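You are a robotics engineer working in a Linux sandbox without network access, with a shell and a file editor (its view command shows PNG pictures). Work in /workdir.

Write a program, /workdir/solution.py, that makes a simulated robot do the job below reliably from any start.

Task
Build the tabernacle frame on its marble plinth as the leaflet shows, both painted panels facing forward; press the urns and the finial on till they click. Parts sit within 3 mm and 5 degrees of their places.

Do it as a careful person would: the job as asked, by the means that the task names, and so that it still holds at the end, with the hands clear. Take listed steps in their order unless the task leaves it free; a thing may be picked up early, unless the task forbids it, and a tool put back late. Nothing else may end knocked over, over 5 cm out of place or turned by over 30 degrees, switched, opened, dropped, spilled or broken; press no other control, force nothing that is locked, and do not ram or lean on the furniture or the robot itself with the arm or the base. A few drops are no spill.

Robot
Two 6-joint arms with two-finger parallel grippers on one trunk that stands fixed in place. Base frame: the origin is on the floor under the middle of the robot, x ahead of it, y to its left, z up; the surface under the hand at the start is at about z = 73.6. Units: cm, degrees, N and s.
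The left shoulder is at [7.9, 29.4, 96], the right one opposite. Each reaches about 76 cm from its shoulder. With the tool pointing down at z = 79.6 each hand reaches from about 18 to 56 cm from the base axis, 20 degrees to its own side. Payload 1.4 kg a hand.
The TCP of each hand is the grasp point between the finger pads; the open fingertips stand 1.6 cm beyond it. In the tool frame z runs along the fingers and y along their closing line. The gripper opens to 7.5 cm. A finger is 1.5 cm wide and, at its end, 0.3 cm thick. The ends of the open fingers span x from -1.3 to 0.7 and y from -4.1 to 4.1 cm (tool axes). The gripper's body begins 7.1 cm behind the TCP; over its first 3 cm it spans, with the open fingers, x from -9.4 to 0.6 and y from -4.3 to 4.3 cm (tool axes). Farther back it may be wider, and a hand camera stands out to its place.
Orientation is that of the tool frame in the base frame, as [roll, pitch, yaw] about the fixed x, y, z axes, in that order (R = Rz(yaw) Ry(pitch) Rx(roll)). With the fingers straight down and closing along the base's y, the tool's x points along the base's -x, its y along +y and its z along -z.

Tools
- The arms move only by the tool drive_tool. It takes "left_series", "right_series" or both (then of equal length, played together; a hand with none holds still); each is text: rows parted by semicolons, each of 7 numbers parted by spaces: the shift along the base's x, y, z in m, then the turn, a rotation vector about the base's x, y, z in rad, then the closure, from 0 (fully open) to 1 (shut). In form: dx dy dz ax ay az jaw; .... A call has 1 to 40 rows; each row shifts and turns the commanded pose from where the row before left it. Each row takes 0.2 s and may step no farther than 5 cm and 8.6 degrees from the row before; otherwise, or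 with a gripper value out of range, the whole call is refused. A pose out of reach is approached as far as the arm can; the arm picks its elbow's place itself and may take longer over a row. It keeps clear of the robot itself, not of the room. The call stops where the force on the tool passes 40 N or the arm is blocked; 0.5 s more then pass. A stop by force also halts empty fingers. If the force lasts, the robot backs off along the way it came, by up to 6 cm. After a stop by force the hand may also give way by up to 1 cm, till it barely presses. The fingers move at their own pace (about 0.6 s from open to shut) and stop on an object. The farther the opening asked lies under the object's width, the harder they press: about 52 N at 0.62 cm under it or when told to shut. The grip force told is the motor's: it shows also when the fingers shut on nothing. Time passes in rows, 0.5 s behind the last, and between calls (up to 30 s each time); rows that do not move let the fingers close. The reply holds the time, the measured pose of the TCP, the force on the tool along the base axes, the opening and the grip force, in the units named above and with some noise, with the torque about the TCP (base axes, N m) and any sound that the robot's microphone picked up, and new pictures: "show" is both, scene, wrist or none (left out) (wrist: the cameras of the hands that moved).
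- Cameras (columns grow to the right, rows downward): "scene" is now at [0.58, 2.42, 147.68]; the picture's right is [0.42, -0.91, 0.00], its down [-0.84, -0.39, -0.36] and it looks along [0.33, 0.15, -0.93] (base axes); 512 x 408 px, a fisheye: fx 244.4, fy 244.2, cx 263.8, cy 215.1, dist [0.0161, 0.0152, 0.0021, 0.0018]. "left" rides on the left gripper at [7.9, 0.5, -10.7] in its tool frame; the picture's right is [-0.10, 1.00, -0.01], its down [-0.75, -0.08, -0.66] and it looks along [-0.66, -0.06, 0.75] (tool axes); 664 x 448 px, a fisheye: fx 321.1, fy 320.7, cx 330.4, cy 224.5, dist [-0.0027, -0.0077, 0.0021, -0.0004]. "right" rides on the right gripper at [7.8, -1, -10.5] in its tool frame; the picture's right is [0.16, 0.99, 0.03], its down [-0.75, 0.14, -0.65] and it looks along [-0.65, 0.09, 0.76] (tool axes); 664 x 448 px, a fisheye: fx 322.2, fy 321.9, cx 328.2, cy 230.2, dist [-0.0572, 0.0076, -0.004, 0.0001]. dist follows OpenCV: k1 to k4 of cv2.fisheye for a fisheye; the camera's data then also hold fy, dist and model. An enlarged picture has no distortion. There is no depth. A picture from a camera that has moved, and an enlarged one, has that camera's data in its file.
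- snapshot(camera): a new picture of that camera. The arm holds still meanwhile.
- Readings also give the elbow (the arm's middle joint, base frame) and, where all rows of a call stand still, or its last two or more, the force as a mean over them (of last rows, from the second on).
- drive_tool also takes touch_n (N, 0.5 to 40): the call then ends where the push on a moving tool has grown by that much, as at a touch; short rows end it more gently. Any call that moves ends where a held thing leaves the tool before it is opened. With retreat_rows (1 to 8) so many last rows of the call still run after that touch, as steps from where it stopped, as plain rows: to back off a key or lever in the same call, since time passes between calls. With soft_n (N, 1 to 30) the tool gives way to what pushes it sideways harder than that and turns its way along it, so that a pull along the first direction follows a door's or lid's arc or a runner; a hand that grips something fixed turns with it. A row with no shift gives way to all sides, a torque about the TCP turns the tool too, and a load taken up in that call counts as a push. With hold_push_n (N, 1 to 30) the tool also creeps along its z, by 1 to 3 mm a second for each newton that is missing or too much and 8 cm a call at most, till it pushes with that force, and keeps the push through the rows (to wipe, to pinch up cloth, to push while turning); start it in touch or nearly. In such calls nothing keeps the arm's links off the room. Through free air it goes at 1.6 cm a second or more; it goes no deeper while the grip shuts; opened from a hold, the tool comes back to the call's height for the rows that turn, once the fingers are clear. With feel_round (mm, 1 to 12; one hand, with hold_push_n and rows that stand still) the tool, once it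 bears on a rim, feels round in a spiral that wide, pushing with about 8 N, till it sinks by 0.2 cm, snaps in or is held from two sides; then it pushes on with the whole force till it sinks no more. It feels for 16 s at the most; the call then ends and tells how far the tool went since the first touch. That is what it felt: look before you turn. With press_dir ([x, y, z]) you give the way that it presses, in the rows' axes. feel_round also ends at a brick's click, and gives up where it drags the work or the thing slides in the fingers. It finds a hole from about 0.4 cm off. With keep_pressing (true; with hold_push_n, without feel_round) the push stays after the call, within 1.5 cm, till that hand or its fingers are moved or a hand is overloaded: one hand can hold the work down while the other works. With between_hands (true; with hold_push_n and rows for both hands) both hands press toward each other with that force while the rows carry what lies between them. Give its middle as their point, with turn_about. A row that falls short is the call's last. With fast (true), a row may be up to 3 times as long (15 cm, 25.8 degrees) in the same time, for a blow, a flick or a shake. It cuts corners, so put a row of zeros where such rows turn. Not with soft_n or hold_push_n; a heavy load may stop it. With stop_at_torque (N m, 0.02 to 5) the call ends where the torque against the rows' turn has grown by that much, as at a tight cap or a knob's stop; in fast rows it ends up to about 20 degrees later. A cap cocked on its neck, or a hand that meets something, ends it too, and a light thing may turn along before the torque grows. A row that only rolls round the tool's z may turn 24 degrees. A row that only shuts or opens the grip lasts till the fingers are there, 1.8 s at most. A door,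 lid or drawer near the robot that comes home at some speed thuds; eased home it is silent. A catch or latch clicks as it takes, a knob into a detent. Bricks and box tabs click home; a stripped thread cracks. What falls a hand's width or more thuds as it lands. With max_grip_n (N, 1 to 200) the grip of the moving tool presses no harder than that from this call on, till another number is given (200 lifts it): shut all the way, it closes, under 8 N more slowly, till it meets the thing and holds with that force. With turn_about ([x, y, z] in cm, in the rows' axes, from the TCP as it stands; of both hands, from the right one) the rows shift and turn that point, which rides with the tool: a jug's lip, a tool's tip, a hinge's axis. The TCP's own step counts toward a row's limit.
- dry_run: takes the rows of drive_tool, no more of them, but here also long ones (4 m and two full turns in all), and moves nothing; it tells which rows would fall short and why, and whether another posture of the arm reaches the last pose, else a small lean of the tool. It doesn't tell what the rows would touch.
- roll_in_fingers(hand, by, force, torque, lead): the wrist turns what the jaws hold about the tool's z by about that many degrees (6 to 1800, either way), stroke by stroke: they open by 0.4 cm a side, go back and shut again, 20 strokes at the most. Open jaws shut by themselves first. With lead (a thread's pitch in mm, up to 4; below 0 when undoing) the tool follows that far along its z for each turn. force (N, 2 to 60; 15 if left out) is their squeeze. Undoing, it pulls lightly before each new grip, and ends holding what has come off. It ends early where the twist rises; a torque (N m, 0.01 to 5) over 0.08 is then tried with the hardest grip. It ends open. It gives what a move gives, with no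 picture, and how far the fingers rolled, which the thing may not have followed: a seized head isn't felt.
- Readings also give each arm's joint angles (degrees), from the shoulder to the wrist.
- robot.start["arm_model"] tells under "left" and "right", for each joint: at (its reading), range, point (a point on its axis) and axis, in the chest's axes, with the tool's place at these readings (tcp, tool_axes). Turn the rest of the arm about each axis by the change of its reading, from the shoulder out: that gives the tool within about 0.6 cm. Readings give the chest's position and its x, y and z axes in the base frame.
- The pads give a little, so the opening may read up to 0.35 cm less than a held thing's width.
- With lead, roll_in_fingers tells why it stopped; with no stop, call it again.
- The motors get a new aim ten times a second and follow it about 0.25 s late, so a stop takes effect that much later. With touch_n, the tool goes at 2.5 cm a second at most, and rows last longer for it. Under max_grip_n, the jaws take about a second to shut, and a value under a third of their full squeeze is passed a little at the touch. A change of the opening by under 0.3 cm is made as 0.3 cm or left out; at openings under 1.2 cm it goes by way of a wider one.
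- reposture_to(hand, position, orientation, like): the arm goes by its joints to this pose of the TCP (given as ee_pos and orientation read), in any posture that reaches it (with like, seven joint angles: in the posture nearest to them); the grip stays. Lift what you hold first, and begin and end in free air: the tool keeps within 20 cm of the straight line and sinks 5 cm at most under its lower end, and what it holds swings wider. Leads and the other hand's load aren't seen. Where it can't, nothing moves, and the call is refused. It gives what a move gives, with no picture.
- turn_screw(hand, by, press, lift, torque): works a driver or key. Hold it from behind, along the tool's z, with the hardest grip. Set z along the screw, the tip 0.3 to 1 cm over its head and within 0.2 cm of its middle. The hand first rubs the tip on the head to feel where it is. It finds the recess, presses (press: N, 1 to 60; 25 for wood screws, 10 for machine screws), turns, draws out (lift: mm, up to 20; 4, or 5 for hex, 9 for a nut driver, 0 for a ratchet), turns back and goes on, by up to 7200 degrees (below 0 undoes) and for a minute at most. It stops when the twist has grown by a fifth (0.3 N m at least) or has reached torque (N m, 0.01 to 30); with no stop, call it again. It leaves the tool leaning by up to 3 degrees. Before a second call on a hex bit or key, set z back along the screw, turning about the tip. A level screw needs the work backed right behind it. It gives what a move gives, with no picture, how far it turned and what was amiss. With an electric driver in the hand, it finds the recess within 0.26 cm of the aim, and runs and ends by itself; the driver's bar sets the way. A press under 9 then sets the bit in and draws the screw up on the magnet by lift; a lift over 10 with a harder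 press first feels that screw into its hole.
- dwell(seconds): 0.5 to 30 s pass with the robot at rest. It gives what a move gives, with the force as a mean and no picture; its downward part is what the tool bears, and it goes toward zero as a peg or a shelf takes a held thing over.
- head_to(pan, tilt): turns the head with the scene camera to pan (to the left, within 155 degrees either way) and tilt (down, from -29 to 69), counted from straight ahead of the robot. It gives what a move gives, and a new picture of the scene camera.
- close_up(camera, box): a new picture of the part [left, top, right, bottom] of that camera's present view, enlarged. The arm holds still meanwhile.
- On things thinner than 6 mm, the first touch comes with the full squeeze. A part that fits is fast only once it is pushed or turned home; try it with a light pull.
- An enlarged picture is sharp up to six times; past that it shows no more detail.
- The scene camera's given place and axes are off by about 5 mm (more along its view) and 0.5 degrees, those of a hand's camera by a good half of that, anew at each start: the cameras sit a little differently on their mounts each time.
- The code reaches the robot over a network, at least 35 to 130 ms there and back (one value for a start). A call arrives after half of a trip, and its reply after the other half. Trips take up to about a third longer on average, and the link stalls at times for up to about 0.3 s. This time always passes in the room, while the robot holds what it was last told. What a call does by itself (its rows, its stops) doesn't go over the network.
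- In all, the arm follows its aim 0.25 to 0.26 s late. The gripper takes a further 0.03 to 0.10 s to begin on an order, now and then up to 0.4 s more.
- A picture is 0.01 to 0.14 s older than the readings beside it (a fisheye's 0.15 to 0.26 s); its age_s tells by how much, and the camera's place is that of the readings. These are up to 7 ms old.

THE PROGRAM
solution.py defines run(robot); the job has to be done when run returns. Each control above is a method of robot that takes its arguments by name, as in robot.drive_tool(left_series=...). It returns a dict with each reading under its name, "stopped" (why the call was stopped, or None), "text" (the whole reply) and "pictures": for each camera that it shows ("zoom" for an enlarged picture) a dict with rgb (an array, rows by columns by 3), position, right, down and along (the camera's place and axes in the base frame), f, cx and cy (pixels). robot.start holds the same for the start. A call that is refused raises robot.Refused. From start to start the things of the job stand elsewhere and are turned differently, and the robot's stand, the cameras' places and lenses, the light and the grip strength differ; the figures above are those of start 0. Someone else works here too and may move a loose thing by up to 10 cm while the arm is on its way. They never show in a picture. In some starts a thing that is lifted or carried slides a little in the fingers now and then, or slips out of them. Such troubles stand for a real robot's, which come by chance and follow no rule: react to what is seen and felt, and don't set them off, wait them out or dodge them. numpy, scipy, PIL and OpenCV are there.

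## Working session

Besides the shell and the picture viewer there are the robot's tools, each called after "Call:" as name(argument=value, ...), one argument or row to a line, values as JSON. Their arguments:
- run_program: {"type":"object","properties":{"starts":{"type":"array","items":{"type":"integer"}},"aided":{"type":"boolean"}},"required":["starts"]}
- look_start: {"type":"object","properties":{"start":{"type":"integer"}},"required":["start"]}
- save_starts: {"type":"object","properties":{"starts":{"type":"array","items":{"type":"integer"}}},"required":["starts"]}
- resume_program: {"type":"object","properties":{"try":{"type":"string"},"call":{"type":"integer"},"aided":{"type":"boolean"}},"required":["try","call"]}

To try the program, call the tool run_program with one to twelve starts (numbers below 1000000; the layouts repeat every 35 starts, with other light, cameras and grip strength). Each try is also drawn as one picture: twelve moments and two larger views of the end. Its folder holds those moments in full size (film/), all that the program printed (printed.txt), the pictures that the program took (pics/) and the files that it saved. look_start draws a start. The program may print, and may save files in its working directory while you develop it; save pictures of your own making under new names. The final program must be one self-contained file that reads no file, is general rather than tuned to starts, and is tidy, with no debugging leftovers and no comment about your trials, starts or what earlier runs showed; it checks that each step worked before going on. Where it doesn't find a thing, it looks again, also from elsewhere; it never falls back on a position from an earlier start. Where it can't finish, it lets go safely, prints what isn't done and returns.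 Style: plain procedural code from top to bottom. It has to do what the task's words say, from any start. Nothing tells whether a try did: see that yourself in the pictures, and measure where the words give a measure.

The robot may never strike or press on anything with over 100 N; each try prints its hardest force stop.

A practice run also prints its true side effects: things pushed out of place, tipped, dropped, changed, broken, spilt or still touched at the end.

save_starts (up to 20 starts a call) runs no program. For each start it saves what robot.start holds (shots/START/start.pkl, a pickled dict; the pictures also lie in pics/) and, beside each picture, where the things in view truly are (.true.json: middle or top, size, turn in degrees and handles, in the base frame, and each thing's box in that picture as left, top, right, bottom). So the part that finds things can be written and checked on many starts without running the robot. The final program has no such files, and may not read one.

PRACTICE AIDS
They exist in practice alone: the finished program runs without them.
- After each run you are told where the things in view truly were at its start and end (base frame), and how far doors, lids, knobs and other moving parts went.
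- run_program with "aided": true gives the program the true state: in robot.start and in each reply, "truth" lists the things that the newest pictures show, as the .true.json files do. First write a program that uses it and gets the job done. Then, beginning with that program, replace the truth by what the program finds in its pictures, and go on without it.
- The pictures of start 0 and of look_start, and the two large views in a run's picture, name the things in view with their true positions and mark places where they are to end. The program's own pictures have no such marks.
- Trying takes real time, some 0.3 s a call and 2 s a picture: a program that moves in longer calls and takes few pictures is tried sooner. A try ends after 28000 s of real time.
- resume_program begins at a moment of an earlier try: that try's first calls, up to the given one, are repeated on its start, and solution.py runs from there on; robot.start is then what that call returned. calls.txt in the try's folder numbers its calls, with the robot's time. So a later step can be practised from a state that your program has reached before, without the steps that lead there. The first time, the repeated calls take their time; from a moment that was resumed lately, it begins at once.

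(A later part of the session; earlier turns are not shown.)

```bash
cd /workdir && cat src/62_body.py src/65_move.py src/70_look.py
```

```text
# ---------------------------------------------------------------- clearance
# The arms are covered with balls (x, y, z, radius); the fingers' balls are tight, the others generous.

def beads(a, b, radius, count):
    return table(np.linspace(a, b, count), radius)


def finger_balls():
    z, low, high, thick = np.array([(-6, -9.2, 1.1, 3), (-4.8, -8.5, 1.1, 3), (-3.4, -4.4, 1, 2.9), (-2, -3.2, 0.95, 2),
                                    (0, -1.6, 0.75, 1.1), (1.7, -0.55, 0.55, 0.3)]).T
    rows = []
    for at in (1.52, 1.25, 0.85, 0.35, -0.3, -1.1, -2, -3.2, -4.6, -6):
        radius, a, b = np.interp(at, z, thick) / 2, np.interp(at, z, low), np.interp(at, z, high)
        rows.append(beads((a + radius, radius, at), (b - radius, radius, at), radius, 4))
    return np.vstack(rows)


FINGER = finger_balls()
PALM = np.vstack([beads((-8.2, y, -8), (-0.6, y, -8), 2.1, 4) for y in (-3.6, -1.2, 1.2, 3.6)]
                 + [beads((-7.4, 0, -11.5), (-4.4, 0, -11.5), 3.7, 2)])
LINK_BALLS = [beads(-5 * Z, 0 * Z, 5.5, 2), beads(4 * Z, 26.4 * Z, 5.2, 6), beads((-5.8, 0, 1.4), 25.2 * Z, 4.4, 7),
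              np.vstack([beads((-3, 0, 3.5), (-7.5, 0, 7.4), 4, 3)]), beads(-Z, 2 * Z, 3.9, 2)]


def placed_balls(poses, balls):
    centres = balls[:, :3] @ np.swapaxes(poses[..., :3, :3], -1, -2) + poses[..., None, :3, 3]
    return np.concatenate([centres, np.broadcast_to(balls[:, 3:], centres.shape[:-1] + (1,))], -1)


def hand_balls(arm, opening):
    finger = FINGER + [0, opening / 2, 0, 0]
    camera = moved(arm['mount'], -1.0 * Z)
    return np.vstack([finger, finger * [1, -1, 1, 1], PALM, beads((0, 0, -11.3), camera, 1.1, 6), [[*camera, 2.5]]])


def arm_balls(arm, joints, opening):
    links = true_links(arm, joints)
    return np.concatenate([placed_balls(link, balls) for link, balls in zip(links, LINK_BALLS)]
                          + [placed_balls(links[-1], hand_balls(arm, opening))], -2)


def gaps(balls, things, most):
    """Each ball's distance from the nearest of the things, or the given most if that is less."""
    centres, radii = np.ascontiguousarray(balls.reshape(-1, 4)[:, :3].T), balls[..., 3].ravel()
    found = np.full(len(radii), float(most))
    low, high = centres - radii - most, centres + radii + most
    for thing in things:
        form, corners = thing['shape'], moved(thing['pose'], thing['shape']['corners'])
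        overlap = (low < corners.max(0)[:, None]) & (high > corners.min(0)[:, None])
        near = np.flatnonzero(overlap[0] & overlap[1] & overlap[2])
        local = thing['pose'][:3, :3].T @ (centres[:, near] - thing['pose'][:3, 3:])
        for planes, box in zip(form['planes'], form['boxes'][..., None]) if len(near) else ():
            apart = np.sqrt((np.maximum(np.maximum(box[0] - local, local - box[1]), 0) ** 2).sum(0))
            nearer = np.flatnonzero(apart - radii[near] < found[near])
            by_planes = (planes[:, :3] @ local[:, nearer] + planes[:, 3:]).max(0)
            apart = np.where(by_planes > 0, np.maximum(by_planes, apart[nearer]), by_planes)
            found[near[nearer]] = np.minimum(found[near[nearer]], apart - radii[near[nearer]])
    return found.reshape(balls.shape[:-1])


def ball_gaps(balls, others, most):
    flat = balls.reshape(-1, 4)
    apart, nearest = cKDTree(others[:, :3]).query(flat[:, :3], distance_upper_bound=most + 11)
    return np.minimum(apart - np.append(others[:, 3], 0)[nearest] - flat[:, 3], most).reshape(balls.shape[:-1])

# ---------------------------------------------------------------- moving

PARKED = np.array([16.0, -35, 75, 50, 90, 0])
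CM_PER_DEGREE = np.array([0.8, 0.8, 0.7, 0.4, 0.3, 0.2])


class Setback(Exception):
    """A step did not work; the message says why."""


def other_arm(world, arm):
    return without(world['arms'], arm)[0]


def present_balls(arm):
    return arm_balls(arm, arm['joints'], arm['width'])


def robot_balls(world):
    return np.vstack([present_balls(arm) for arm in world['arms']])


def obstacles(world, *ignored):
    return without(blockers(world) + world['room'], *ignored)


def arm_gaps(arm, balls, things, most):
    """The distance of each ball beyond the shoulder from the things; the camera's also from its own arm."""
    found = gaps(balls[:, 3:], things, most)
    to_camera = length(balls[:, :15, :3] - balls[:, -1:, :3]) - balls[:, :15, 3] - balls[:, -1:, 3]
    found[:, -1] = np.minimum(found[:, -1], to_camera.min(1))
    return found


def clearance(world, arm, joints, most):
    held = arm['held']
    balls = arm_balls(arm, joints, max(arm['width'], arm['opening']))
    if held:
        points = np.vstack([held['shape']['edges'][::5, :3], held['shape']['skin'][::13, :3]])
        load = placed_balls(true_links(arm, joints)[-1] @ held['in_hand'], table(points, 0.1))
        balls = np.concatenate([balls[:, :-1], load, balls[:, -1:]], 1)
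    return np.minimum(arm_gaps(arm, balls, obstacles(world, held), most).min(1),
                      ball_gaps(balls, present_balls(other_arm(world, arm)), most + 2).min(1) - 2)


def plan_path(world, arm, goal, margin):
    """Joint angles that lead to the goal on straight lines, clear of everything and with the hand kept low."""
    ends = np.array([arm['joints'], goal])
    at_ends = clearance(world, arm, ends, margin + 1) - 0.15

    def free(joints):
        needed = (at_ends + 0.1 * cdist(joints * CM_PER_DEGREE, ends * CM_PER_DEGREE)).min(1)
        return clearance(world, arm, joints, margin + 0.1) >= np.minimum(needed, margin)

    def passable(a, b):
        return free(np.linspace(a, b, int(length((b - a) * CM_PER_DEGREE) / 1.2) + 3)).all()

    if passable(*ends):
        return ends
    chance = world['chance']
    for count, scatter in ((250, 10), (500, 25)):
        share = np.clip(chance.uniform(-0.3, 1.3, (count, 1)), 0, 1)
        nodes = ends[0] + share * (ends[1] - ends[0])
        nodes = nodes + chance.normal(size=(count, 6)) * chance.uniform(0.1, 1, (count, 1)) * scatter / np.sqrt(CM_PER_DEGREE)
        nodes = np.clip(nodes, np.maximum(arm['limits'][:, 0] + 6, [-90, -90, arm['crook'] + 15, -90, 25, -180]),
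                        np.minimum(arm['limits'][:, 1] - 6, [120, 120, 170, 90, 155, 180]))
        nodes = np.vstack([ends, nodes[free(nodes) & (wrist_reach(arm, nodes) > 7)]])
        heights = link_poses(arm, nodes)[-1][:, 2, 3] - world['mat']['pose'][2, 3]
        costs = (cdist(nodes * CM_PER_DEGREE, nodes * CM_PER_DEGREE) + 5) * (1 + np.add.outer(heights, heights) / 100)
        checked = set()
        for _ in range(3 * count):
            total, before = dijkstra(costs, indices=0, return_predecessors=True)
            if np.isinf(total[1]):
                break
            route = [1]
            while route[0]:
                route.insert(0, before[route[0]])
            for a, b in (pair for pair in zip(route, route[1:]) if pair not in checked):
                if not passable(nodes[a], nodes[b]):
                    costs[a, b] = costs[b, a] = 0
                    break
                checked.add((a, b))
            else:
                return nodes[route]
    raise Setback('no clear way for the %s arm' % arm['name'])


def wrist_reach(arm, joints):
    links = link_poses(arm, joints)
    return dot(links[4][..., :3, 3] - arm['foot'], links[0][..., :3, 0])


def drive(world, arm, readings, **options):
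    """Step the command as the readings are to step; tells whether the call ran to its end."""
    rows, last = [], arm['read']
    for reading in readings:
        offset, twist = reading[:3, 3] - last[:3, 3], turn_between(last, reading)
        rows.append(' '.join('%.6f' % v for v in [*offset / 100, *np.radians(twist), 1 - arm['opening'] / FULL_OPENING]))
        arm['command'], last = shift(offset) @ turn(twist, arm['command'][:3, 3]) @ arm['command'], reading
    for first in range(0, len(rows), 40):
        reply = world['robot'].drive_tool(**{arm['name'] + '_series': '; '.join(rows[first:first + 40])}, **options)
        arm['reply'] = reply
        for each in world['arms']:
            read_arm(each, reply)
        if reply['stopped']:
            arm['command'] = arm['read']
            return False
    return True


def eased(readings_at, stride):
    """Readings along a way given as a function of 0 to 1, with a gentle start and end."""
    rough = readings_at(np.linspace(0, 1, 9))
    rows = 8 * max(max(length(b[:3, 3] - a[:3, 3]) / stride, length(turn_between(a, b)) / 7) for a, b in zip(rough, rough[1:]))
    share = np.linspace(0, 1, int(1.5 * rows) + 3)[1:]
    return list(readings_at(share * share * (3 - 2 * share)))


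def follow(world, arm, path):
    readings = [reading for a, b in zip(path, path[1:]) for reading in
                eased(lambda share: link_poses(arm, a + share[:, None] * (b - a))[-1], 3 if arm['held'] else 4.4)]
    if not drive(world, arm, readings + readings[-1:]):
        raise Setback('the %s arm was stopped on its way: %s' % (arm['name'], arm['reply']['stopped']))


def travel(world, arm, goal, margin=1.5):
    arm['trim'] = np.eye(4)
    if np.abs(goal - arm['joints']).max() > 1.5:
        follow(world, arm, plan_path(world, arm, goal, margin))


def travel_to(world, arm, tool, margin=1.5):
    arm['trim'] = np.eye(4)
    travel(world, arm, joints_for(arm, tool)[0], margin)


def park(world, arm):
    if np.abs(PARKED - arm['joints']).max() > 6:
        travel(world, arm, PARKED, 2.5)


def readings_for(arm, tools):
    joints, room = joints_for(arm, np.array([tool_pose(arm), *tools]))
    if room[1:].min() < min(room[0], 0) - 2:
        raise Setback('the %s arm cannot reach that far' % arm['name'])
    return link_poses(arm, joints[1:] + arm['joints'] - joints[0])[-1]


def glide(world, arm, tool, stride=1.5, **options):
    """Move the tool on a straight line."""
    start = tool_pose(arm)
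    offset, twist = tool[:3, 3] - start[:3, 3], turn_between(start, tool)
    readings = eased(lambda share: readings_for(arm, [shift(s * offset) @ turn(s * twist, start[:3, 3]) @ start for s in share]), stride)
    return drive(world, arm, readings + readings[-1:] * 2, **options)


def steer(world, arm, tool):
    drive(world, arm, list(readings_for(arm, [tool])) * 2)


def home_in(world, arm, tool, within):
    """Go to a nearby pose, and make up for what the joints' friction leaves."""
    glide(world, arm, tool)
    for _ in range(4):
        if length((tool - tool_pose(arm))[:3, 3]) < within:
            break
        steer(world, arm, tool)


def set_opening(world, arm, opening, **options):
    arm['opening'] = float(np.clip(opening, 0, FULL_OPENING))
    drive(world, arm, [arm['read']] * 3, **options)

# ---------------------------------------------------------------- looking

DOWN = turn(180 * Y)
ATTITUDES = np.array([turn(-tilt * Y) @ turn(swing * X) @ DOWN @ turn(roll * Z) for tilt in range(-15, 91, 15)
                      for swing in range(-50, 51, 25) for roll in range(-100, 101, 25)])


def enlarged(world, name, view, points, least=20):
    """A picture of the square that holds these points in a camera's view."""
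    pixels = project(view, points)
    half = min(max(np.ptp(pixels, axis=0).max() / 2, least), view['size'].min() / 2 - 1)
    centre = np.clip((pixels.min(0) + pixels.max(0)) / 2, half, view['size'] - half)
    box = [int(v) for v in (*(centre - half), *(centre + half))]
    return world['robot'].close_up(camera=name, box=box)['pictures']['zoom']


def survey(world, level):
    """The whole work top, in enlarged pictures of the scene camera."""
    spots = [(30, y) for y in (58, 29, 4, -20, -45)] + [(66, y) for y in (56, 23, -8, -40)]
    tiles = [enlarged(world, 'scene', world['overview'], [(*spot, level)], 55) for spot in spots]
    return make_view(mosaic(tiles), world['scene'], robot_balls(world))


def landmarks(world, *ignored):
    return without(world['parts'] + [world['mat']], *ignored, *(arm['held'] for arm in world['arms']))


def locate_hand(world, arm, picture, ignored=()):
    """Find where a hand's camera truly was, from the known things in its picture, and learn from that."""
    arm['trim'] = np.eye(4)
    joints = solve_joints(arm, camera_pose(picture) @ inverse(arm['mount']))[0]
    expected = true_links(arm, joints)[-1] @ true_mount(arm)
    camera = {'pose': expected, 'grey': arm['grey']}
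    view, own_balls = make_view(picture, camera), arm_balls(arm, joints, arm['width'])
    targets, things = landmarks(world, *ignored), blockers(world)
    doubt = max(1.2 * 0.6 ** len(arm['sightings']), 0.2)

    def follow_camera():
        view['balls'] = np.vstack([placed_balls(camera['pose'] @ inverse(expected), own_balls),
                                   present_balls(other_arm(world, arm))])

    follow_camera()
    for degrees in (9 * doubt, 3 * doubt) if doubt > 0.2 else ():
        swing_into_line(view, targets, things, degrees)
        follow_camera()
    free = freedom([camera], eye_of(view), 1.5 * doubt, 3 * doubt)
    spreads = np.geomspace(1.5 * doubt, 0.05, 10 if doubt > 0.2 else 6)
    certainty = inverse(fit([view], targets, things, [free], spreads)) - 0.999 * np.eye(6)
    view['matched'], shown = agreement([view], targets, things)
    if view['matched'] > 0.55 and shown > 100:
        noise = free['basis'] @ inverse(certainty) @ free['basis'].T * 4 + np.diag(np.repeat([0.04, 0.0015], 3) ** 2)
        arm['sightings'].append({'pose': camera['pose'], 'joints': joints, 'weight': inverse(np.linalg.cholesky(noise))})
        calibrate(arm)
    else:
        camera['pose'] = expected
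    follow_camera()
    return view


def look(world, arm, ignored=()):
    """A view from a hand; afterwards the hand's pose agrees with it."""
    picture = world['robot'].snapshot(camera=arm['name'])['pictures'][arm['name']]
    view = locate_hand(world, arm, picture, ignored)
    arm['read'] = camera_pose(picture) @ inverse(arm['mount'])
    arm['joints'] = solve_joints(arm, arm['read'])[0]
    trim_to(arm, view['camera'])
    return view


def trim_to(arm, camera):
    arm['trim'] = camera['pose'] @ inverse(tool_pose(arm) @ true_mount(arm)) @ arm['trim']
    carry_along(arm)


def viewpoint(world, arm, points, distances, cost, margin=2.0, ignored=()):
    """The cheapest joint angles from which the hand's camera shows the points, with that cost."""
    centre, mount = points.mean(0), true_mount(arm)
    tools = shift(centre) @ turn(heading(centre - arm['foot']) * Z) @ ATTITUDES
    tools = np.vstack([tools @ shift(-moved(mount, far * unit(Z - 0.3 * Y))) for far in distances])
    joints, room = joints_for(arm, tools)
    usable = (room > 8) & (wrist_reach(arm, joints) > 10)
    joints, eyes = joints[usable], (tools[usable] @ mount)[:, :3, 3]
    costs, found = cost(joints, eyes), [(np.inf, None)]
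    for k in np.argsort(costs):
        if costs[k] > found[-1][0]:
            break
        balls = np.vstack([arm_balls(arm, joints[k], arm['width']), present_balls(other_arm(world, arm))])
        total = costs[k] + 10 * hidden(eyes[k], points, without(blockers(world), *ignored), balls).mean()
        if total < found[-1][0] and clearance(world, arm, joints[[k]], margin + 1) > margin:
            found.append((total, joints[k]))
    return found[-1]


def learn_arm(world, arm):
    """Look at the parts from several unlike postures, to learn how the arm differs from its readings."""
    for _ in range(12):
        if len(arm['sightings']) >= 7:
            return
        middles = np.array([middle_of(part) for part in world['parts']])
        known = np.array([s['joints'] for s in arm['sightings']] + [arm['joints']])
        step = 45 + 20 * len(arm['sightings'])

        def novelty(joints, eyes):
            return np.abs(cdist(joints * [2, 1, 1, 1, 1, 0.6], known * [2, 1, 1, 1, 1, 0.6]).min(1) - step) / 10

        spots = moved(world['mat']['pose'], [(x, -10, 3) for x in (-28, -10, 10, 28)])
        spots = [spot for spot in spots if (length(middles - spot) < 22).sum() > 2]
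        cost, joints = min((viewpoint(world, arm, spot[None], (26, 33, 40), novelty, 3.5) for spot in spots),
                           key=lambda entry: entry[0])
        if joints is None:
            break
        travel(world, arm, joints, 3.5)
        look(world, arm)
    raise Setback('the %s hand cannot find its bearings' % arm['name'])


def learn_scale(world):
    """The pictures leave the size of the world open; the arms' known lengths settle it."""
    eye = world['scene']['pose'][:3, 3]

    def misses(values):
        grown = [[dict(s, pose=shift(values[0] * (s['pose'][:3, 3] - eye)) @ s['pose']) for s in arm['sightings']]
                 for arm in world['arms']]
        return np.concatenate([values[:1] / 0.02, *map(misfits, world['arms'], values[1:].reshape(2, -1), grown)])

    for arm in world['arms']:
        arm['trim'] = np.eye(4)
    guess = np.concatenate([[0], *(arm['errors'] for arm in world['arms'])])
    rescale(world, 1 + least_squares(misses, guess, x_scale='jac', ftol=1e-4).x[0])
    for arm in world['arms']:
        calibrate(arm)
```

```bash
cd /workdir && cat src/80_plan.py src/82_stock.py
```

```text
# ---------------------------------------------------------------- choosing grips

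# The leaflet's steps after the plinth: kind, place along the plinth, height of its foot,
# and how far it slides down onto its seat.
STEPS = [[('apron', 0, 1.4, 0.6)], [('pedestal', end * SPAN, 2, 1.2) for end in ENDS], [('sill', 0, 5, 2)],
         [('base', end * SPAN, 6.2, 0.8) for end in ENDS], [('column', end * SPAN, 7.8, 0.9) for end in ENDS],
         [('landscape', 0, 5.4, 0.8)], [('capital', end * SPAN, 17, 2.5) for end in ENDS], [('frieze', 0, 18.6, 0.9)],
         [('cornice', 0, 20.8, 1.9)], [('pediment', 0, 21.8, 0.8)],
         [('finial', 0, 25.4, 0.9)], [('urn', end * URN_SPAN, 21.8, 0.9) for end in ENDS]]

# A capital is let go this far up its peg, as the landscape leaves the fingers no room lower down.
SLIDE = {'capital': 1.1}

ONE_WAY, TWO_WAYS, FOUR_WAYS, ALL_ROUND = ([yaw * Z for yaw in range(0, 360, step)] for step in (360, 180, 90, 30))

# Where the fingers can pinch each kind: x, z, the height of the face below, the width,
# the turns of the closing line from y, and how much less that pinch is liked.
PINCHES = {
    'plinth': [(SPAN, 2.6, 2, 1.25, FOUR_WAYS, 0)],
    'apron': [(x, 2.5, 0, 0.8, TWO_WAYS, abs(x) / 3) for x in (0, -3.8, 3.8)],
    'landscape': [(x, z, 0, 1, TWO_WAYS, abs(x) / 3) for x in (0, -3.8, 3.8) for z in (11.7, 8)],
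    'sill': [(x, 0.6, 0, 5.2, TWO_WAYS if x else ONE_WAY, x / 2) for x in (0, 4, 8)],
    'cornice': [(x, 0.55, 0, 5.6, TWO_WAYS if x else ONE_WAY, x / 2) for x in (0, 4, 8)]
    + [(TENON_SPAN, 1.45, 1, 0.8, FOUR_WAYS, 10)],
    'frieze': [(x, 1.2, 0, 3.8, TWO_WAYS if x else ONE_WAY, x / 2) for x in (0, 3.5, 7)]
    + [(URN_SPAN, 3.1, 2.2, 0.8, ALL_ROUND, 20)],
    'pediment': [(0, 1.9, 0, 2.4, ONE_WAY, 0), (3, 1.3, 0, 2.4, TWO_WAYS, 1), (0, 4.05, 3.6, 0.8, ALL_ROUND[:6], 12)],
    'column': [(0, z, 0, 2.12 - 0.03 * z, ONE_WAY, abs(z - 6) / 4) for z in (8, 6, 3.5)],
    'pedestal': [(0, 1.9, 0, 3.8, ONE_WAY, 0), (0, 3.9, 3, 0.8, ALL_ROUND[:3], 5)],
    'capital': [(0, 1.2, 0, 3, ONE_WAY, 0)],
    'base': [(0, 0.6, 0, 3.04, ONE_WAY, 0), (0, 2.05, 1.6, 0.8, ONE_WAY, 8)],
    'urn': [(0, 2.2, 0, 2.38, ONE_WAY, 0), (0, 1.75, -9, 3.5, [90 * X, -90 * X], 8)],
    'finial': [(0, 1.4, 0, 2, ONE_WAY, 0), (0, 1.48, -9, 2.97, [90 * X, -90 * X], 8)],
}
PANELS = ('apron', 'landscape')
BACK_OFF, LIFT = 4.5, 3.5


def opening_for(width):
    return np.clip(width + 1.4, 2.8, FULL_OPENING)


def grips(kind, form, scale):
    """Tool poses in a part's frame, with their widths and costs."""
    found, part = [], {'shape': form, 'pose': np.eye(4)}
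    for x, z, ledge, width, spins, cost in PINCHES[kind]:
        shallow = z - ledge < 1
        slopes = [0] if ledge < 0 else range(-50, 51, 10) if ledge else range(-180, 180, 10)
        for spin, slope, short in itertools.product(spins, slopes, [1.25] if shallow else [0, 0.7, 1.25]):
            tool = shift([x * scale, 0, z * scale]) @ turn(spin) @ turn(slope * Y) @ DOWN @ shift(-short * Z)
            finger = placed_balls(tool, FINGER)
            too_low = max(ledge * scale + 0.15 - (finger[:, 2] - finger[:, 3]).min(), 0) if abs(slope) <= 50 else 0
            if too_low < 0.45 and gaps(placed_balls(tool, PALM), [part], 1).min() > 0.3:
                found.append((shift(too_low * Z) @ tool, width * scale, cost + (short + too_low - 0.6 * shallow) ** 2))
    return [np.array(column) for column in zip(*found)]


def symmetries(kind):
    return hinge(0 * Z, 2, np.arange(0, 360, 360 / (FOLDS[kind] or 24)))


def approaches(tools):
    """The poses that a tool passes just before and after it grips or lets go."""
    return np.stack([tools, shift(LIFT / 2 * Z) @ tools, shift(LIFT * Z) @ tools,
                     tools @ shift(-BACK_OFF / 2 * Z), tools @ shift(-BACK_OFF * Z)], -3)


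def tool_costs(arm, tools, opening, things, floor):
    """How awkward these tool poses are for an arm to grip or let go in; infinite where it cannot."""
    costs = np.full(len(tools), np.inf)
    hand = hand_balls(arm, opening)
    above_floor = (tools[:, 2, :3] @ hand[:, :3].T + tools[:, 2, 3:] - 1.2 * hand[:, 3]).min(1) > floor
    usable = np.flatnonzero(above_floor & (tools[:, 2, 2] < 0.2) & (np.abs(tools[:, 2, 1]) < 0.6))
    usable = usable[joints_for(arm, tools[usable])[1] > 2]
    joints, room = joints_for(arm, approaches(tools[usable]))
    room = np.minimum(room, 2 * wrist_reach(arm, joints) - 13).min(1)
    usable, joints, room = usable[room > 2], joints[room > 2], room[room > 2]
    if len(usable):
        balls = arm_balls(arm, joints.reshape(-1, 6), opening)
        spare = arm_gaps(arm, balls, things, 1.8) - np.clip(0.25 * balls[:, 3:, 3], 0.1, 0.6)
        spare = spare.reshape(len(usable), -1).min(1)
        sight = tools[usable, :3, :3] @ -arm['mount'][:3, 3]
        costs[usable] = (np.where(spare > 0, 2.5 * np.maximum(1.2 - spare, 0) ** 2, np.inf)
                         + np.maximum(15 - room, 0) / 5 + ((joints[:, 0, 4] - 90) / 50) ** 2 + angle(sight, -Z) / 90
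                         + (angle(tools[usable, :3, 2], -Z) / 55) ** 2 + 6 * np.abs(tools[usable, 2, 1]))
    return costs


def grip_table(world, part, at, choices, ignored=(), leans=(0,)):
    """For each arm and each of the grips, its cost on a part in this pose, and the tool pose that has it."""
    tools, widths, _ = choices
    variants = [(at @ turned_round @ tools @ turn(lean * X), abs(lean) / 2)
                for lean in leans for turned_round in symmetries(part['kind'])]
    tools, extra = map(np.array, zip(*variants))
    mat = world['mat']
    floor = min(mat['pose'][2, 3], moved(at, part['shape']['corners'])[:, 2].min())
    things = obstacles(world, part, *ignored, world['table'], mat if floor > mat['pose'][2, 3] - 0.1 else None)
    costs = np.zeros((2, *tools.shape[:2])) + extra[:, None]
    for (side, arm), width in itertools.product(enumerate(world['arms']), set(widths.round(1))):
        some = widths.round(1) == width
        found = tool_costs(arm, tools[:, some].reshape(-1, 4, 4), opening_for(width), things, floor)
        costs[side][:, some] += found.reshape(len(tools), -1)
    return costs.min(1), tools[costs.argmin(1), np.arange(len(widths))]


def free_places(world, part, count, rests, shunned=()):
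    """Poses in which a part can lie on the mat with room around it; those between the arms come first."""
    form, mat = part['shape'], world['mat']
    spots = moved(mat['pose'], world['scale'] * np.mgrid[-46:47:2, -22:8:2, 0:1].reshape(3, -1).T)
    half = np.where(form['size'] == form['size'].max(), form['size'] / 2 - 1, 0)
    for rest in rests:
        folds = FOLDS[part['kind']] if abs(turn(rest)[2, 2]) > 0.99 else 1
        for yaw in np.arange(0, 360 / folds, 30) if folds else [0]:
            axes = (turn(yaw * Z) @ turn(rest))[:3, :3]
            balls = table((spots[:, None] + np.linspace(-half, half, 7) @ axes.T * [1, 1, 0]).reshape(-1, 3) + Z, 2)
            room = np.minimum(gaps(balls, without(blockers(world), part, mat), 6), -beyond_mat(world, balls[:, :3]).max(1))
            room = np.minimum(room, gaps(balls, shunned, 20) - 10).reshape(len(spots), -1).min(1)
            worth = np.where(room > 2, room - 0.4 * cdist(spots, [arm['foot'] for arm in world['arms']]).max(1), -np.inf)
            for _ in range(count):
                if np.isfinite(worth.max()):
                    spot = spots[worth.argmax()]
                    worth[length(spots - spot) < 13] = -np.inf
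                    yield settled(world, form, axes, spot)


def pick_table(world, part, ignored=()):
    """A thin panel can also be taken at a slant; it rights itself between the pads."""
    leans = (0, -12, 12, -24, 24) if part['kind'] in PANELS else (0,)
    return grip_table(world, part, part['pose'], world['grips'][part['kind']], ignored, leans)


def plan_move(world, part, goals):
    """The cheapest way to bring a part to one of the goals, by way of the mat if need be: its first carry."""
    choices = world['grips'][part['kind']]
    places = [part['pose'], *goals]
    tables = [pick_table(world, part)] + [grip_table(world, part, at, choices) for at in goals]
    if not goals or np.isinf(tables[0][0]).all() or all(np.isinf(costs).all() for costs, _ in tables[1:]):
        return None
    for count, rests, enough in ((0, [], 18), (2, [0 * X], 30), (5, RESTS[part['kind']], np.inf)):
        for at in free_places(world, part, count, rests):
            places.append(at)
            tables.append(grip_table(world, part, at, choices))
        costs = np.array([costs + choices[2] / 2 + 3 for costs, _ in tables])
        carries = np.array([(row + costs).min((1, 2)) for row in costs])
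        total, after, _ = dijkstra(np.where(np.isfinite(carries), carries, 0), indices=range(1, len(goals) + 1),
                                   return_predecessors=True, min_only=True)
        if total[0] < enough:
            both = costs[0] + costs[after[0]]
            side, grip = np.unravel_index(both.argmin(), both.shape)
            return {'part': part, 'cost': total[0], 'arm': world['arms'][side], 'width': choices[1][grip],
                    'tool': tables[0][1][side, grip], 'grip': choices[0][grip], 'final': after[0] <= len(goals),
                    'place': tables[after[0]][1][side, grip] @ inverse(choices[0][grip])}
    return None


def loose_parts(world, kind=None):
    return [part for part in world['parts'] if 'seat' not in part and kind in (None, part['kind'])]


def plan_clearing(world, part, depth=2):
    """A carry that takes away a neighbour that keeps the hands from a part."""
    near = [other for other in without(loose_parts(world), part)
            if length(middle_of(other) - middle_of(part)) < 12 + other['shape']['radius'] + part['shape']['radius']]
    for group in itertools.chain(*(itertools.combinations(near, count) for count in (1, 2, 3))):
        if np.isfinite(pick_table(world, part, group)[0]).any():
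            for other in group:
                places = list(free_places(world, other, 3, RESTS[other['kind']][:1], [part]))
                move = plan_move(world, other, places) or (depth > 1 and plan_clearing(world, other, depth - 1))
                if move:
                    return dict(move, final=False)
    return None

# ---------------------------------------------------------------- keeping track of the parts

CLOSE_FIT = (0.3, 0.2, 0.15, 0.1, 0.06, 0.04)


def frame_parts(world):
    return [part for part in world['parts'] if 'seat' in part]


def the_plinth(world):
    """The plinth, with its front taken to be the long side that is nearer to the robot."""
    for plinth in loose_parts(world, 'plinth'):
        plinth['seat'] = ('plinth', 0, 0, 0)
        if plinth['pose'][:3, 1] @ world['rearward'] < 0:
            plinth['pose'] = plinth['pose'] @ turn(180 * Z)
        world['rearward'] = plinth['pose'][:3, 1]
    return next(part for part in world['parts'] if part['kind'] == 'plinth')


def seat_pose(world, seat):
    return the_plinth(world)['pose'] @ shift(world['scale'] * (seat[1] * X + seat[2] * Z))


def see_frame(world, view):
    frame = frame_parts(world)
    free = freedom(frame, middle_of(the_plinth(world)), [0.1, 0.1, 0.001], [0.01, 0.01, 0.5])
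    fit([view], frame, blockers(world), [free], CLOSE_FIT[2:])


def still_there(world, view, part):
    """Refit a loose part; tells whether the view bears it out."""
    fit([view], [part], blockers(world), [resting_freedom(world, part)], CLOSE_FIT)
    return likeness(world, [view], part, without(blockers(world), part)) > 0.4


def take_stock(world):
    """With the arms out of the way, forget the parts that are not where they were, and find them anew."""
    for arm in world['arms']:
        park(world, arm)
    view = survey(world, world['mat']['pose'][2, 3])
    for part in sorted(loose_parts(world), key=lambda part: -part['shape']['radius']):
        if agreement([view], [part], blockers(world))[1] > 20 and not still_there(world, view, part):
            world['parts'] = without(world['parts'], part)
    find_parts(world, view)
    find_parts(world, view, any_rest=True)
    search(world, view)


def search(world, view):
    """Look with the hands for missing parts, first where the scene camera cannot see."""
    spots = moved(world['mat']['pose'], world['scale'] * np.mgrid[-52:53:2, -26:17:2, 1:2].reshape(3, -1).T)
    spots = spots[gaps(table(spots, 0), world['parts'] + world['fixtures'], 2) > 1]
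    wanted = np.ones(len(spots))
    wanted[visible(view, spots, blockers(world))] = 0.02
    for _ in range(6):
        if not missing_kinds(world):
            break
        together = cdist(spots, spots) < 7
        group = np.flatnonzero(together[(together @ wanted).argmax()])
        group = group[wanted[group] > wanted[group].max() / 2]

        def slant(joints, eyes):
            return angle(eyes - spots[group].mean(0), Z) / 20 + world['chance'].uniform(0, 1, len(eyes))

        options = [(*viewpoint(world, arm, spots[group], (24, 32), slant, 3), arm) for arm in world['arms']]
        _, joints, arm = min(options, key=lambda option: option[0])
        wanted[group] *= 0.5
        if joints is not None:
            park(world, other_arm(world, arm))
            travel(world, arm, joints, 3)
            view = look(world, arm)
            find_parts(world, view)
            find_parts(world, view, any_rest=True)
            wanted[visible(view, spots, blockers(world))] *= 0.3


def painted_side(world, view, panel):
    """Above 0 where a view bears out which side of a panel is painted, below 0 where it shows the reverse."""
    maps, votes = paint_maps(world, view), 0
    for sense in (1, -1):
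        trial = dict(panel, pose=panel['pose'] @ turn(90 * (1 - sense) * Z))
        points, paints = seen_skin(view, trial, blockers(world))
        pixels, paints = project(view, points[paints != GOLD]), paints[paints != GOLD]
        votes += sense * (painted(maps, pixels, paints) - sample(maps[GOLD], pixels)).sum()
    return votes


def check_face(world, panel):
    """Look at a panel's face to be sure which side is painted."""
    spot = moved(panel['pose'], 0.85 * panel['shape']['size'][2] * Z)
    points = spot + np.outer((-3, 0, 3), panel['pose'][:3, 0])

    def slant(joints, eyes):
        return world['chance'].uniform(0, 1, len(eyes)) + 8 * (1 - np.abs(unit(eyes - spot) @ panel['pose'][:3, 1]))

    options = [(*viewpoint(world, arm, points, (22, 30), slant, 3, [panel]), arm) for arm in world['arms']]
    _, joints, arm = min(options, key=lambda option: option[0])
    if joints is not None:
        park(world, other_arm(world, arm))
        travel(world, arm, joints, 3)
        view = look(world, arm)
        votes = painted_side(world, view, panel)
        panel['pose'] = panel['pose'] @ turn(180 * (votes < 0) * Z)
        panel['faced'] = abs(votes) > 15 and still_there(world, view, panel)
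    if not panel.get('faced'):
        raise Setback('the painted side of the %s is not clear' % panel['kind'])


def get_bearings(robot):
    """Raise the arms, find the mat and the parts, and learn the arms' errors."""
    arms = [make_arm(robot.start, name) for name in ('left', 'right')]
    world = {'robot': robot, 'arms': arms, 'parts': [], 'rearward': X, 'chance': np.random.default_rng(0)}
    for arm in arms:
        follow(world, arm, [arm['joints'], PARKED])
    picture = robot.head_to(pan=5, tilt=62)['pictures']['scene']
    world['scene'] = {'pose': camera_pose(picture), 'grey': np.zeros(2, np.float32)}
    world['overview'] = make_view(picture, world['scene'])
    view = survey(world, 74.5)
    if not find_mat(world, view, 74.5):
        raise Setback('the mat is not in sight')
    find_parts(world, view)
    for arm in arms:
        locate_hand(world, arm, robot.start['pictures'][arm['name']])
        learn_arm(world, arm)
        park(world, arm)
    learn_scale(world)
    world['grips'] = {kind: grips(kind, world['shapes'][kind], world['scale']) for kind in PINCHES}
    search(world, view)
    return world
```

```bash
cd /workdir && cat src/85_skill.py src/90_run.py exp/dbg.py exp/e3.py tools/build.py tools/tplan.py tools/allplan.sh
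```

```text
# ---------------------------------------------------------------- picking and placing

def see_held(world, arm, view):
    """Find how the part sits in the fingers."""
    part, tool = arm['held'], tool_pose(arm)
    free = freedom([part], tool[:3, 3], [0.1, 0.1, 0.1], [1, 4, 1], tool[:3, :3])
    fit([view], [part], blockers(world), [free], CLOSE_FIT)
    part['in_hand'] = inverse(tool) @ part['pose']
    return agreement([view], [part], blockers(world))[0]


def pick_up(world, move):
    part, arm = move['part'], move['arm']
    approach = inverse(part['pose']) @ move['tool']
    arm['opening'] = opening_for(move['width'])
    travel_to(world, arm, move['tool'] @ shift(-BACK_OFF * Z))
    if not still_there(world, look(world, arm), part):
        raise Setback('the %s is not where it was' % part['kind'])
    home_in(world, arm, part['pose'] @ approach, 0.12)
    set_opening(world, arm, 0)
    if abs(arm['width'] - move['width']) > 0.5:
        raise Setback('the fingers missed the %s' % part['kind'])
    tool = tool_pose(arm)
    in_hand = max(inverse(tool) @ part['pose'] @ symmetries(part['kind']), key=lambda at: np.trace(at @ move['grip']))
    askew = in_hand @ move['grip']
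    part['in_hand'] = shift(-askew[1, 3] * Y) @ turn(np.degrees(np.cross(askew[:3, 1], Y))) @ in_hand
    arm['held'] = part
    glide(world, arm, shift(LIFT * Z) @ tool)
    see_held(world, arm, look(world, arm))


def lag(arm):
    """How far the command lies under the tool; the push grows with it."""
    return arm['read'][2, 3] - arm['command'][2, 3]


def lower_onto(world, arm, goal, depth):
    """Let the held part down to its goal, which it enters so far above; on the rim it feels around."""
    part, stuck, arm['command'] = arm['held'], 0, shift(-0.28 * Z) @ arm['read']
    for _ in range(25):
        miss = (part['pose'] - goal)[:3, 3]
        over_rim = miss[2] - depth
        log('   ', stuck, miss, turn_between(goal, part['pose']).round(1), arm['force'].round(), '%.2f'%lag(arm))
        if miss[2] < 0.3 and lag(arm) > 0.55 or miss[2] < (0.15 if part['kind'] in SLIDE else -0.3):
            return True
        stuck += lag(arm) > 0.7
        search = 0.06 * np.sqrt(stuck) * turn(50 * stuck * Z)[:3, 0]
        sideways = (search - miss) * [1, 1, 0]
        if over_rim < -0.4:
            sideways, sink = 0 * Z, min(miss[2] + 0.3, 0.6)
        else:
            sink = 0.35 if length(sideways) < 0.08 or over_rim < 0.1 else np.clip(over_rim - 0.3, 0.06, 0.35)
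        step = 0.6 * sideways - min(sink, 1.0 - lag(arm)) * Z
        steer(world, arm, shift(step) @ turn(0.5 * turn_between(part['pose'], goal), part['pose'][:3, 3]) @ tool_pose(arm))
    return False


def let_go(world, arm):
    arm['held'] = None
    set_opening(world, arm, opening_for(arm['width']))
    glide(world, arm, tool_pose(arm) @ shift(-BACK_OFF * Z))


def set_down(world, arm, place):
    """Put the held part on the mat."""
    part = arm['held']
    travel_to(world, arm, shift(LIFT * Z) @ place @ inverse(part['in_hand']))
    see_held(world, arm, look(world, arm))
    glide(world, arm, shift(0.3 * Z) @ place @ inverse(part['in_hand']))
    arm['command'] = shift(-0.28 * Z) @ arm['read']
    for _ in range(6):
        if lag(arm) < 0.55:
            steer(world, arm, shift(-0.3 * Z) @ tool_pose(arm))
    let_go(world, arm)
    part['pose'] = settled(world, part['shape'], place[:3, :3], middle_of(part))
    if not still_there(world, look(world, arm, [part]), part):
        raise Setback('the %s did not stay where it was put' % part['kind'])


def seat_part(world, arm, place, seat):
    part, plinth = arm['held'], the_plinth(world)
    on_plinth, slide = inverse(plinth['pose']) @ place, SLIDE.get(part['kind'], 0)
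    depth = seat[3] * world['scale'] - slide
    clear_of_apron = 0.7 * np.sign(seat[1]) * plinth['pose'][:3, 0] * (part['kind'] == 'pedestal')

    def see_both():
        view = look(world, arm)
        see_frame(world, view)
        see_held(world, arm, view)

    for go, height in ((travel_to, LIFT), (glide, depth + 0.9)):
        go(world, arm, shift(height * Z + clear_of_apron) @ plinth['pose'] @ on_plinth @ inverse(part['in_hand']))
        see_both()
    if not lower_onto(world, arm, plinth['pose'] @ on_plinth, depth):
        raise Setback('the %s does not go onto its seat' % part['kind'])
    let_go(world, arm)
    home = part['pose'] = shift(-slide * Z) @ plinth['pose'] @ on_plinth
    view = look(world, arm, [part])
    there = still_there(world, view, part)
    log('   seen', there, (part['pose'] - home)[:3, 3], turn_between(home, part['pose']))
    shot(view, world['parts'], 'after')
    part['pose'], part['seat'] = home, seat

# ---------------------------------------------------------------- the job

def open_seats(world):
    taken = [part['seat'] for part in frame_parts(world)]
    return [seat for step in STEPS for seat in step if seat not in taken]


def advance(world, seat):
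    """Make one carry toward filling a seat."""
    kind = seat[0]
    parts = loose_parts(world, kind)
    if not parts or 'plinth' in missing_kinds(world):
        raise Setback('the %s is not in sight' % ('plinth' if parts else kind))
    if kind in PANELS and not parts[0].get('faced'):
        check_face(world, parts[0])
    goal = shift(SLIDE.get(kind, 0) * Z) @ seat_pose(world, seat)
    moves = list(filter(None, (plan_move(world, part, [goal]) for part in parts)))
    moves = moves or list(filter(None, (plan_clearing(world, part) for part in parts)))
    if not moves:
        raise Setback('no hand can bring the %s to its seat' % kind)
    move = min(moves, key=lambda move: move['cost'])
    park(world, other_arm(world, move['arm']))
    pick_up(world, move)
    if move['final']:
        seat_part(world, move['arm'], move['place'], seat)
    else:
        set_down(world, move['arm'], move['place'])
# ---- development hooks (not part of the final program)
import pickle,time,traceback
np.set_printoptions(precision=2,suppress=True,linewidth=200)
LOG=open('log.txt','w');T0=time.time();DBG={'calls':0,'truth':None,'t':0,'world':None}
def log(*a): print('%4d %4.0fs'%(DBG['calls'],time.time()-T0),*a,file=LOG,flush=True)
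class Spy:
    def __init__(s,r): s.r=r;s.start=r.start;s.Refused=r.Refused
    def __getattr__(s,n):
        f=getattr(s.r,n)
        def g(**k):
            o=f(**k);DBG['calls']+=1
            if o.get('truth'): DBG['truth']=o['truth']
            if n=='head_to': DBG['truth0']=o.get('truth');DBG['head']=o
            if n=='drive_tool':
                ex=[l for l in o['text'].split('\n') if l and not l.startswith(('t:','left_','right_','chest','head','left joints allow','right joints allow','truth'))]
                if ex or o['stopped']: log('   !',o['stopped'],[e[:200] for e in ex])
            return o
        return g
def dump(world,name):
    w={k:v for k,v in world.items() if k not in('robot',)};w['overview']={k:v for k,v in w['overview'].items() if k not in('rgb','tones')}
    for a in w['arms']: a['reply']={k:v for k,v in a.get('reply',{}).items() if k!='pictures'}
    pickle.dump((w,DBG.get('truth0'),DBG['calls']),open(name+'.pkl','wb'))
_locate_hand=locate_hand
def locate_hand(world,arm,picture,ignored=()):
    DBG['world']=world
    arm['trim']=np.eye(4);q=solve_joints(arm,camera_pose(picture)@inverse(arm['mount']))[0];E=true_links(arm,q)[-1]@true_mount(arm)
    v=_locate_hand(world,arm,picture,ignored)
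    log('  look',arm['name'],q.round(),'m%.2f'%v['matched'],'d%.2f a%.2f'%(length(eye_of(v)-E[:3,3]),length(turn_between(E,v['camera']['pose']))))
    return v
_mosaic=mosaic
def mosaic(tiles,**k):
    if 'tiles' not in DBG: DBG['tiles']=1;pickle.dump((DBG['head'],tiles),open('survey.pkl','wb'))
    return _mosaic(tiles,**k)
def restore(robot,path):
    w,DBG['truth0'],DBG['calls']=pickle.load(open('/workdir/runs/'+path+'.pkl','rb'))
    w['robot']=Spy(robot);furnish(w);DBG['world']=w;DBG['tiles']=1
    for a in w['arms']: read_arm(a,robot.start)
    return w
def shot(view,things,name):
    im=np.ascontiguousarray(np.clip(view['rgb']-30,0,255).astype(np.uint8)[...,::-1])
    for t in things:
        p,_,w,_=seen_contour(view,t,blockers(DBG['world']))
        for u,k in zip(project(view,p),w): cv2.circle(im,tuple(np.round(u*8).astype(int)),4,(0,255,0) if k>.5 else (255,0,255),-1,cv2.LINE_AA,3)
    cv2.imwrite('o%04d_%s.jpg'%(DBG['calls'],name),im[::-1,::-1] if view['camera'] is not DBG['world']['scene'] else im)
_see_held=see_held
def see_held(world,arm,view):
    p=arm['held'];h=p['in_hand'];m=_see_held(world,arm,view);d=p['in_hand']@inverse(h)
    log('  held',p['kind'],'m%.2f'%m,d[:3,3],turn_between(np.eye(4),d),'w',arm['width']);shot(view,world['parts'],p['kind']);return m
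def truth_of(kind):
    return [(t['centre'],t['yaw'],t['tilt'],t['foot_top_z']) for t in DBG['truth'] or [] if kind in t['name']]
_pick_up=pick_up
def pick_up(w,mv):
    log('==',mv['part']['kind'],'%.0f'%mv['cost'],mv['arm']['name'],mv['final'],'w%.1f tilt %.0f %.0f'%(mv['width'],angle(mv['tool'][:3,2],-Z),angle((mv['place']@mv['grip'])[:3,2],-Z)));return _pick_up(w,mv)
_advance=advance
def advance(w,seat):
    dump(w,'w%04d'%DBG['calls']);log('dump',seat[0]);return _advance(w,seat)
RESUME='015_start29/w0063'
def run(robot):
    w=restore(robot,RESUME) if RESUME else get_bearings(Spy(robot));log(missing_kinds(w))
    while open_seats(w)[0][0]!='finial': advance(w,open_seats(w)[0])
    dump(w,'w%04d'%DBG['calls'])
import glob,sys
def source(extra=(),upto='99'):
    s='\n'.join(open(f).read().rstrip('\n')+'\n' for f in sorted(glob.glob('/workdir/src/*.py')) if f.split('/')[-1][:2]<=upto)
    for e in extra: s+='\n\n'+open(e).read()
    return s
if __name__=='__main__':
    open('/workdir/solution.py','w').write(source(sys.argv[1:]))
    open('/workdir/tools/sol.py','w').write(source())
from dev import *
W=pickle.load(open('/workdir/v/worlds.pkl','rb'))
def prep(s):
    w=W[s];furnish(w);w['grips']={k:grips(k,w['shapes'][k],w['scale']) for k in PINCHES}
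    pl=[p for p in w['parts'] if p['kind']=='plinth'][0];pl['seat']=np.eye(4)
    if pl['pose'][0,1]<0: pl['pose']=pl['pose']@turn(180*Z)
    return w,pl
if __name__=='__main__':
  for s in map(int,sys.argv[1:]):
    w,pl=prep(s);t0=time.time()
    line=f"{s:2d} {pl['pose'][:2,3].round()} {heading(pl['pose'][:3,0]):4.0f}:"
    for kind,x,z,d in sum(STEPS,[]):
        seat=pl['pose']@shift(w['scale']*np.array([x,0,z]));goal=shift(SLIDE.get(kind,0)*Z)@seat
        c=loose_parts(w,kind);line+=' '
        p=c[0] if c else dict(kind=kind,shape=w['shapes'][kind],pose=seat)
        if not np.isfinite(grip_table(w,p,goal,w['grips'][kind])[0]).any(): line+=f'{kind}-SEAT'
        elif not c: line+='-'
        else:
          for _ in range(6):
            mv=min(filter(None,[plan_move(w,p,[goal]) for p in c]),key=lambda m:m['cost'],default=None) or plan_clearing(w,c[0]) if not np.isfinite(pick_table(w,c[0])[0]).any() else min(filter(None,[plan_move(w,p,[goal]) for p in c]),key=lambda m:m['cost'],default=None)
            if not mv: line+=f"{kind}-{'PICK' if not np.isfinite(pick_table(w,p)[0]).any() else 'LINK'}";break
            line+=f"{'' if mv['part']['kind']==kind else '('+mv['part']['kind'][:4]+')'}{mv['arm']['name'][0]}{'p' if mv['width']<.81 and mv['part']['kind']!='apron' else ''}"+(f"{mv['cost']-6:.0f}" if mv['final'] else '+')
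            mv['part']['pose']=mv['place']
            if mv['final']: p=mv['part'];break
        if not c: w['parts'].append(p)
        p['pose']=seat;p['seat']=1
    print(line,'%.0fs'%(time.time()-t0),flush=True)
cd /workdir; export OMP_NUM_THREADS=1 OPENBLAS_NUM_THREADS=1; (python tools/tplan.py $(seq 0 17) > /tmp/a.txt &  sleep 3; python tools/tplan.py $(seq 18 34) > /tmp/b.txt; wait); cat /tmp/a.txt /tmp/b.txt
```

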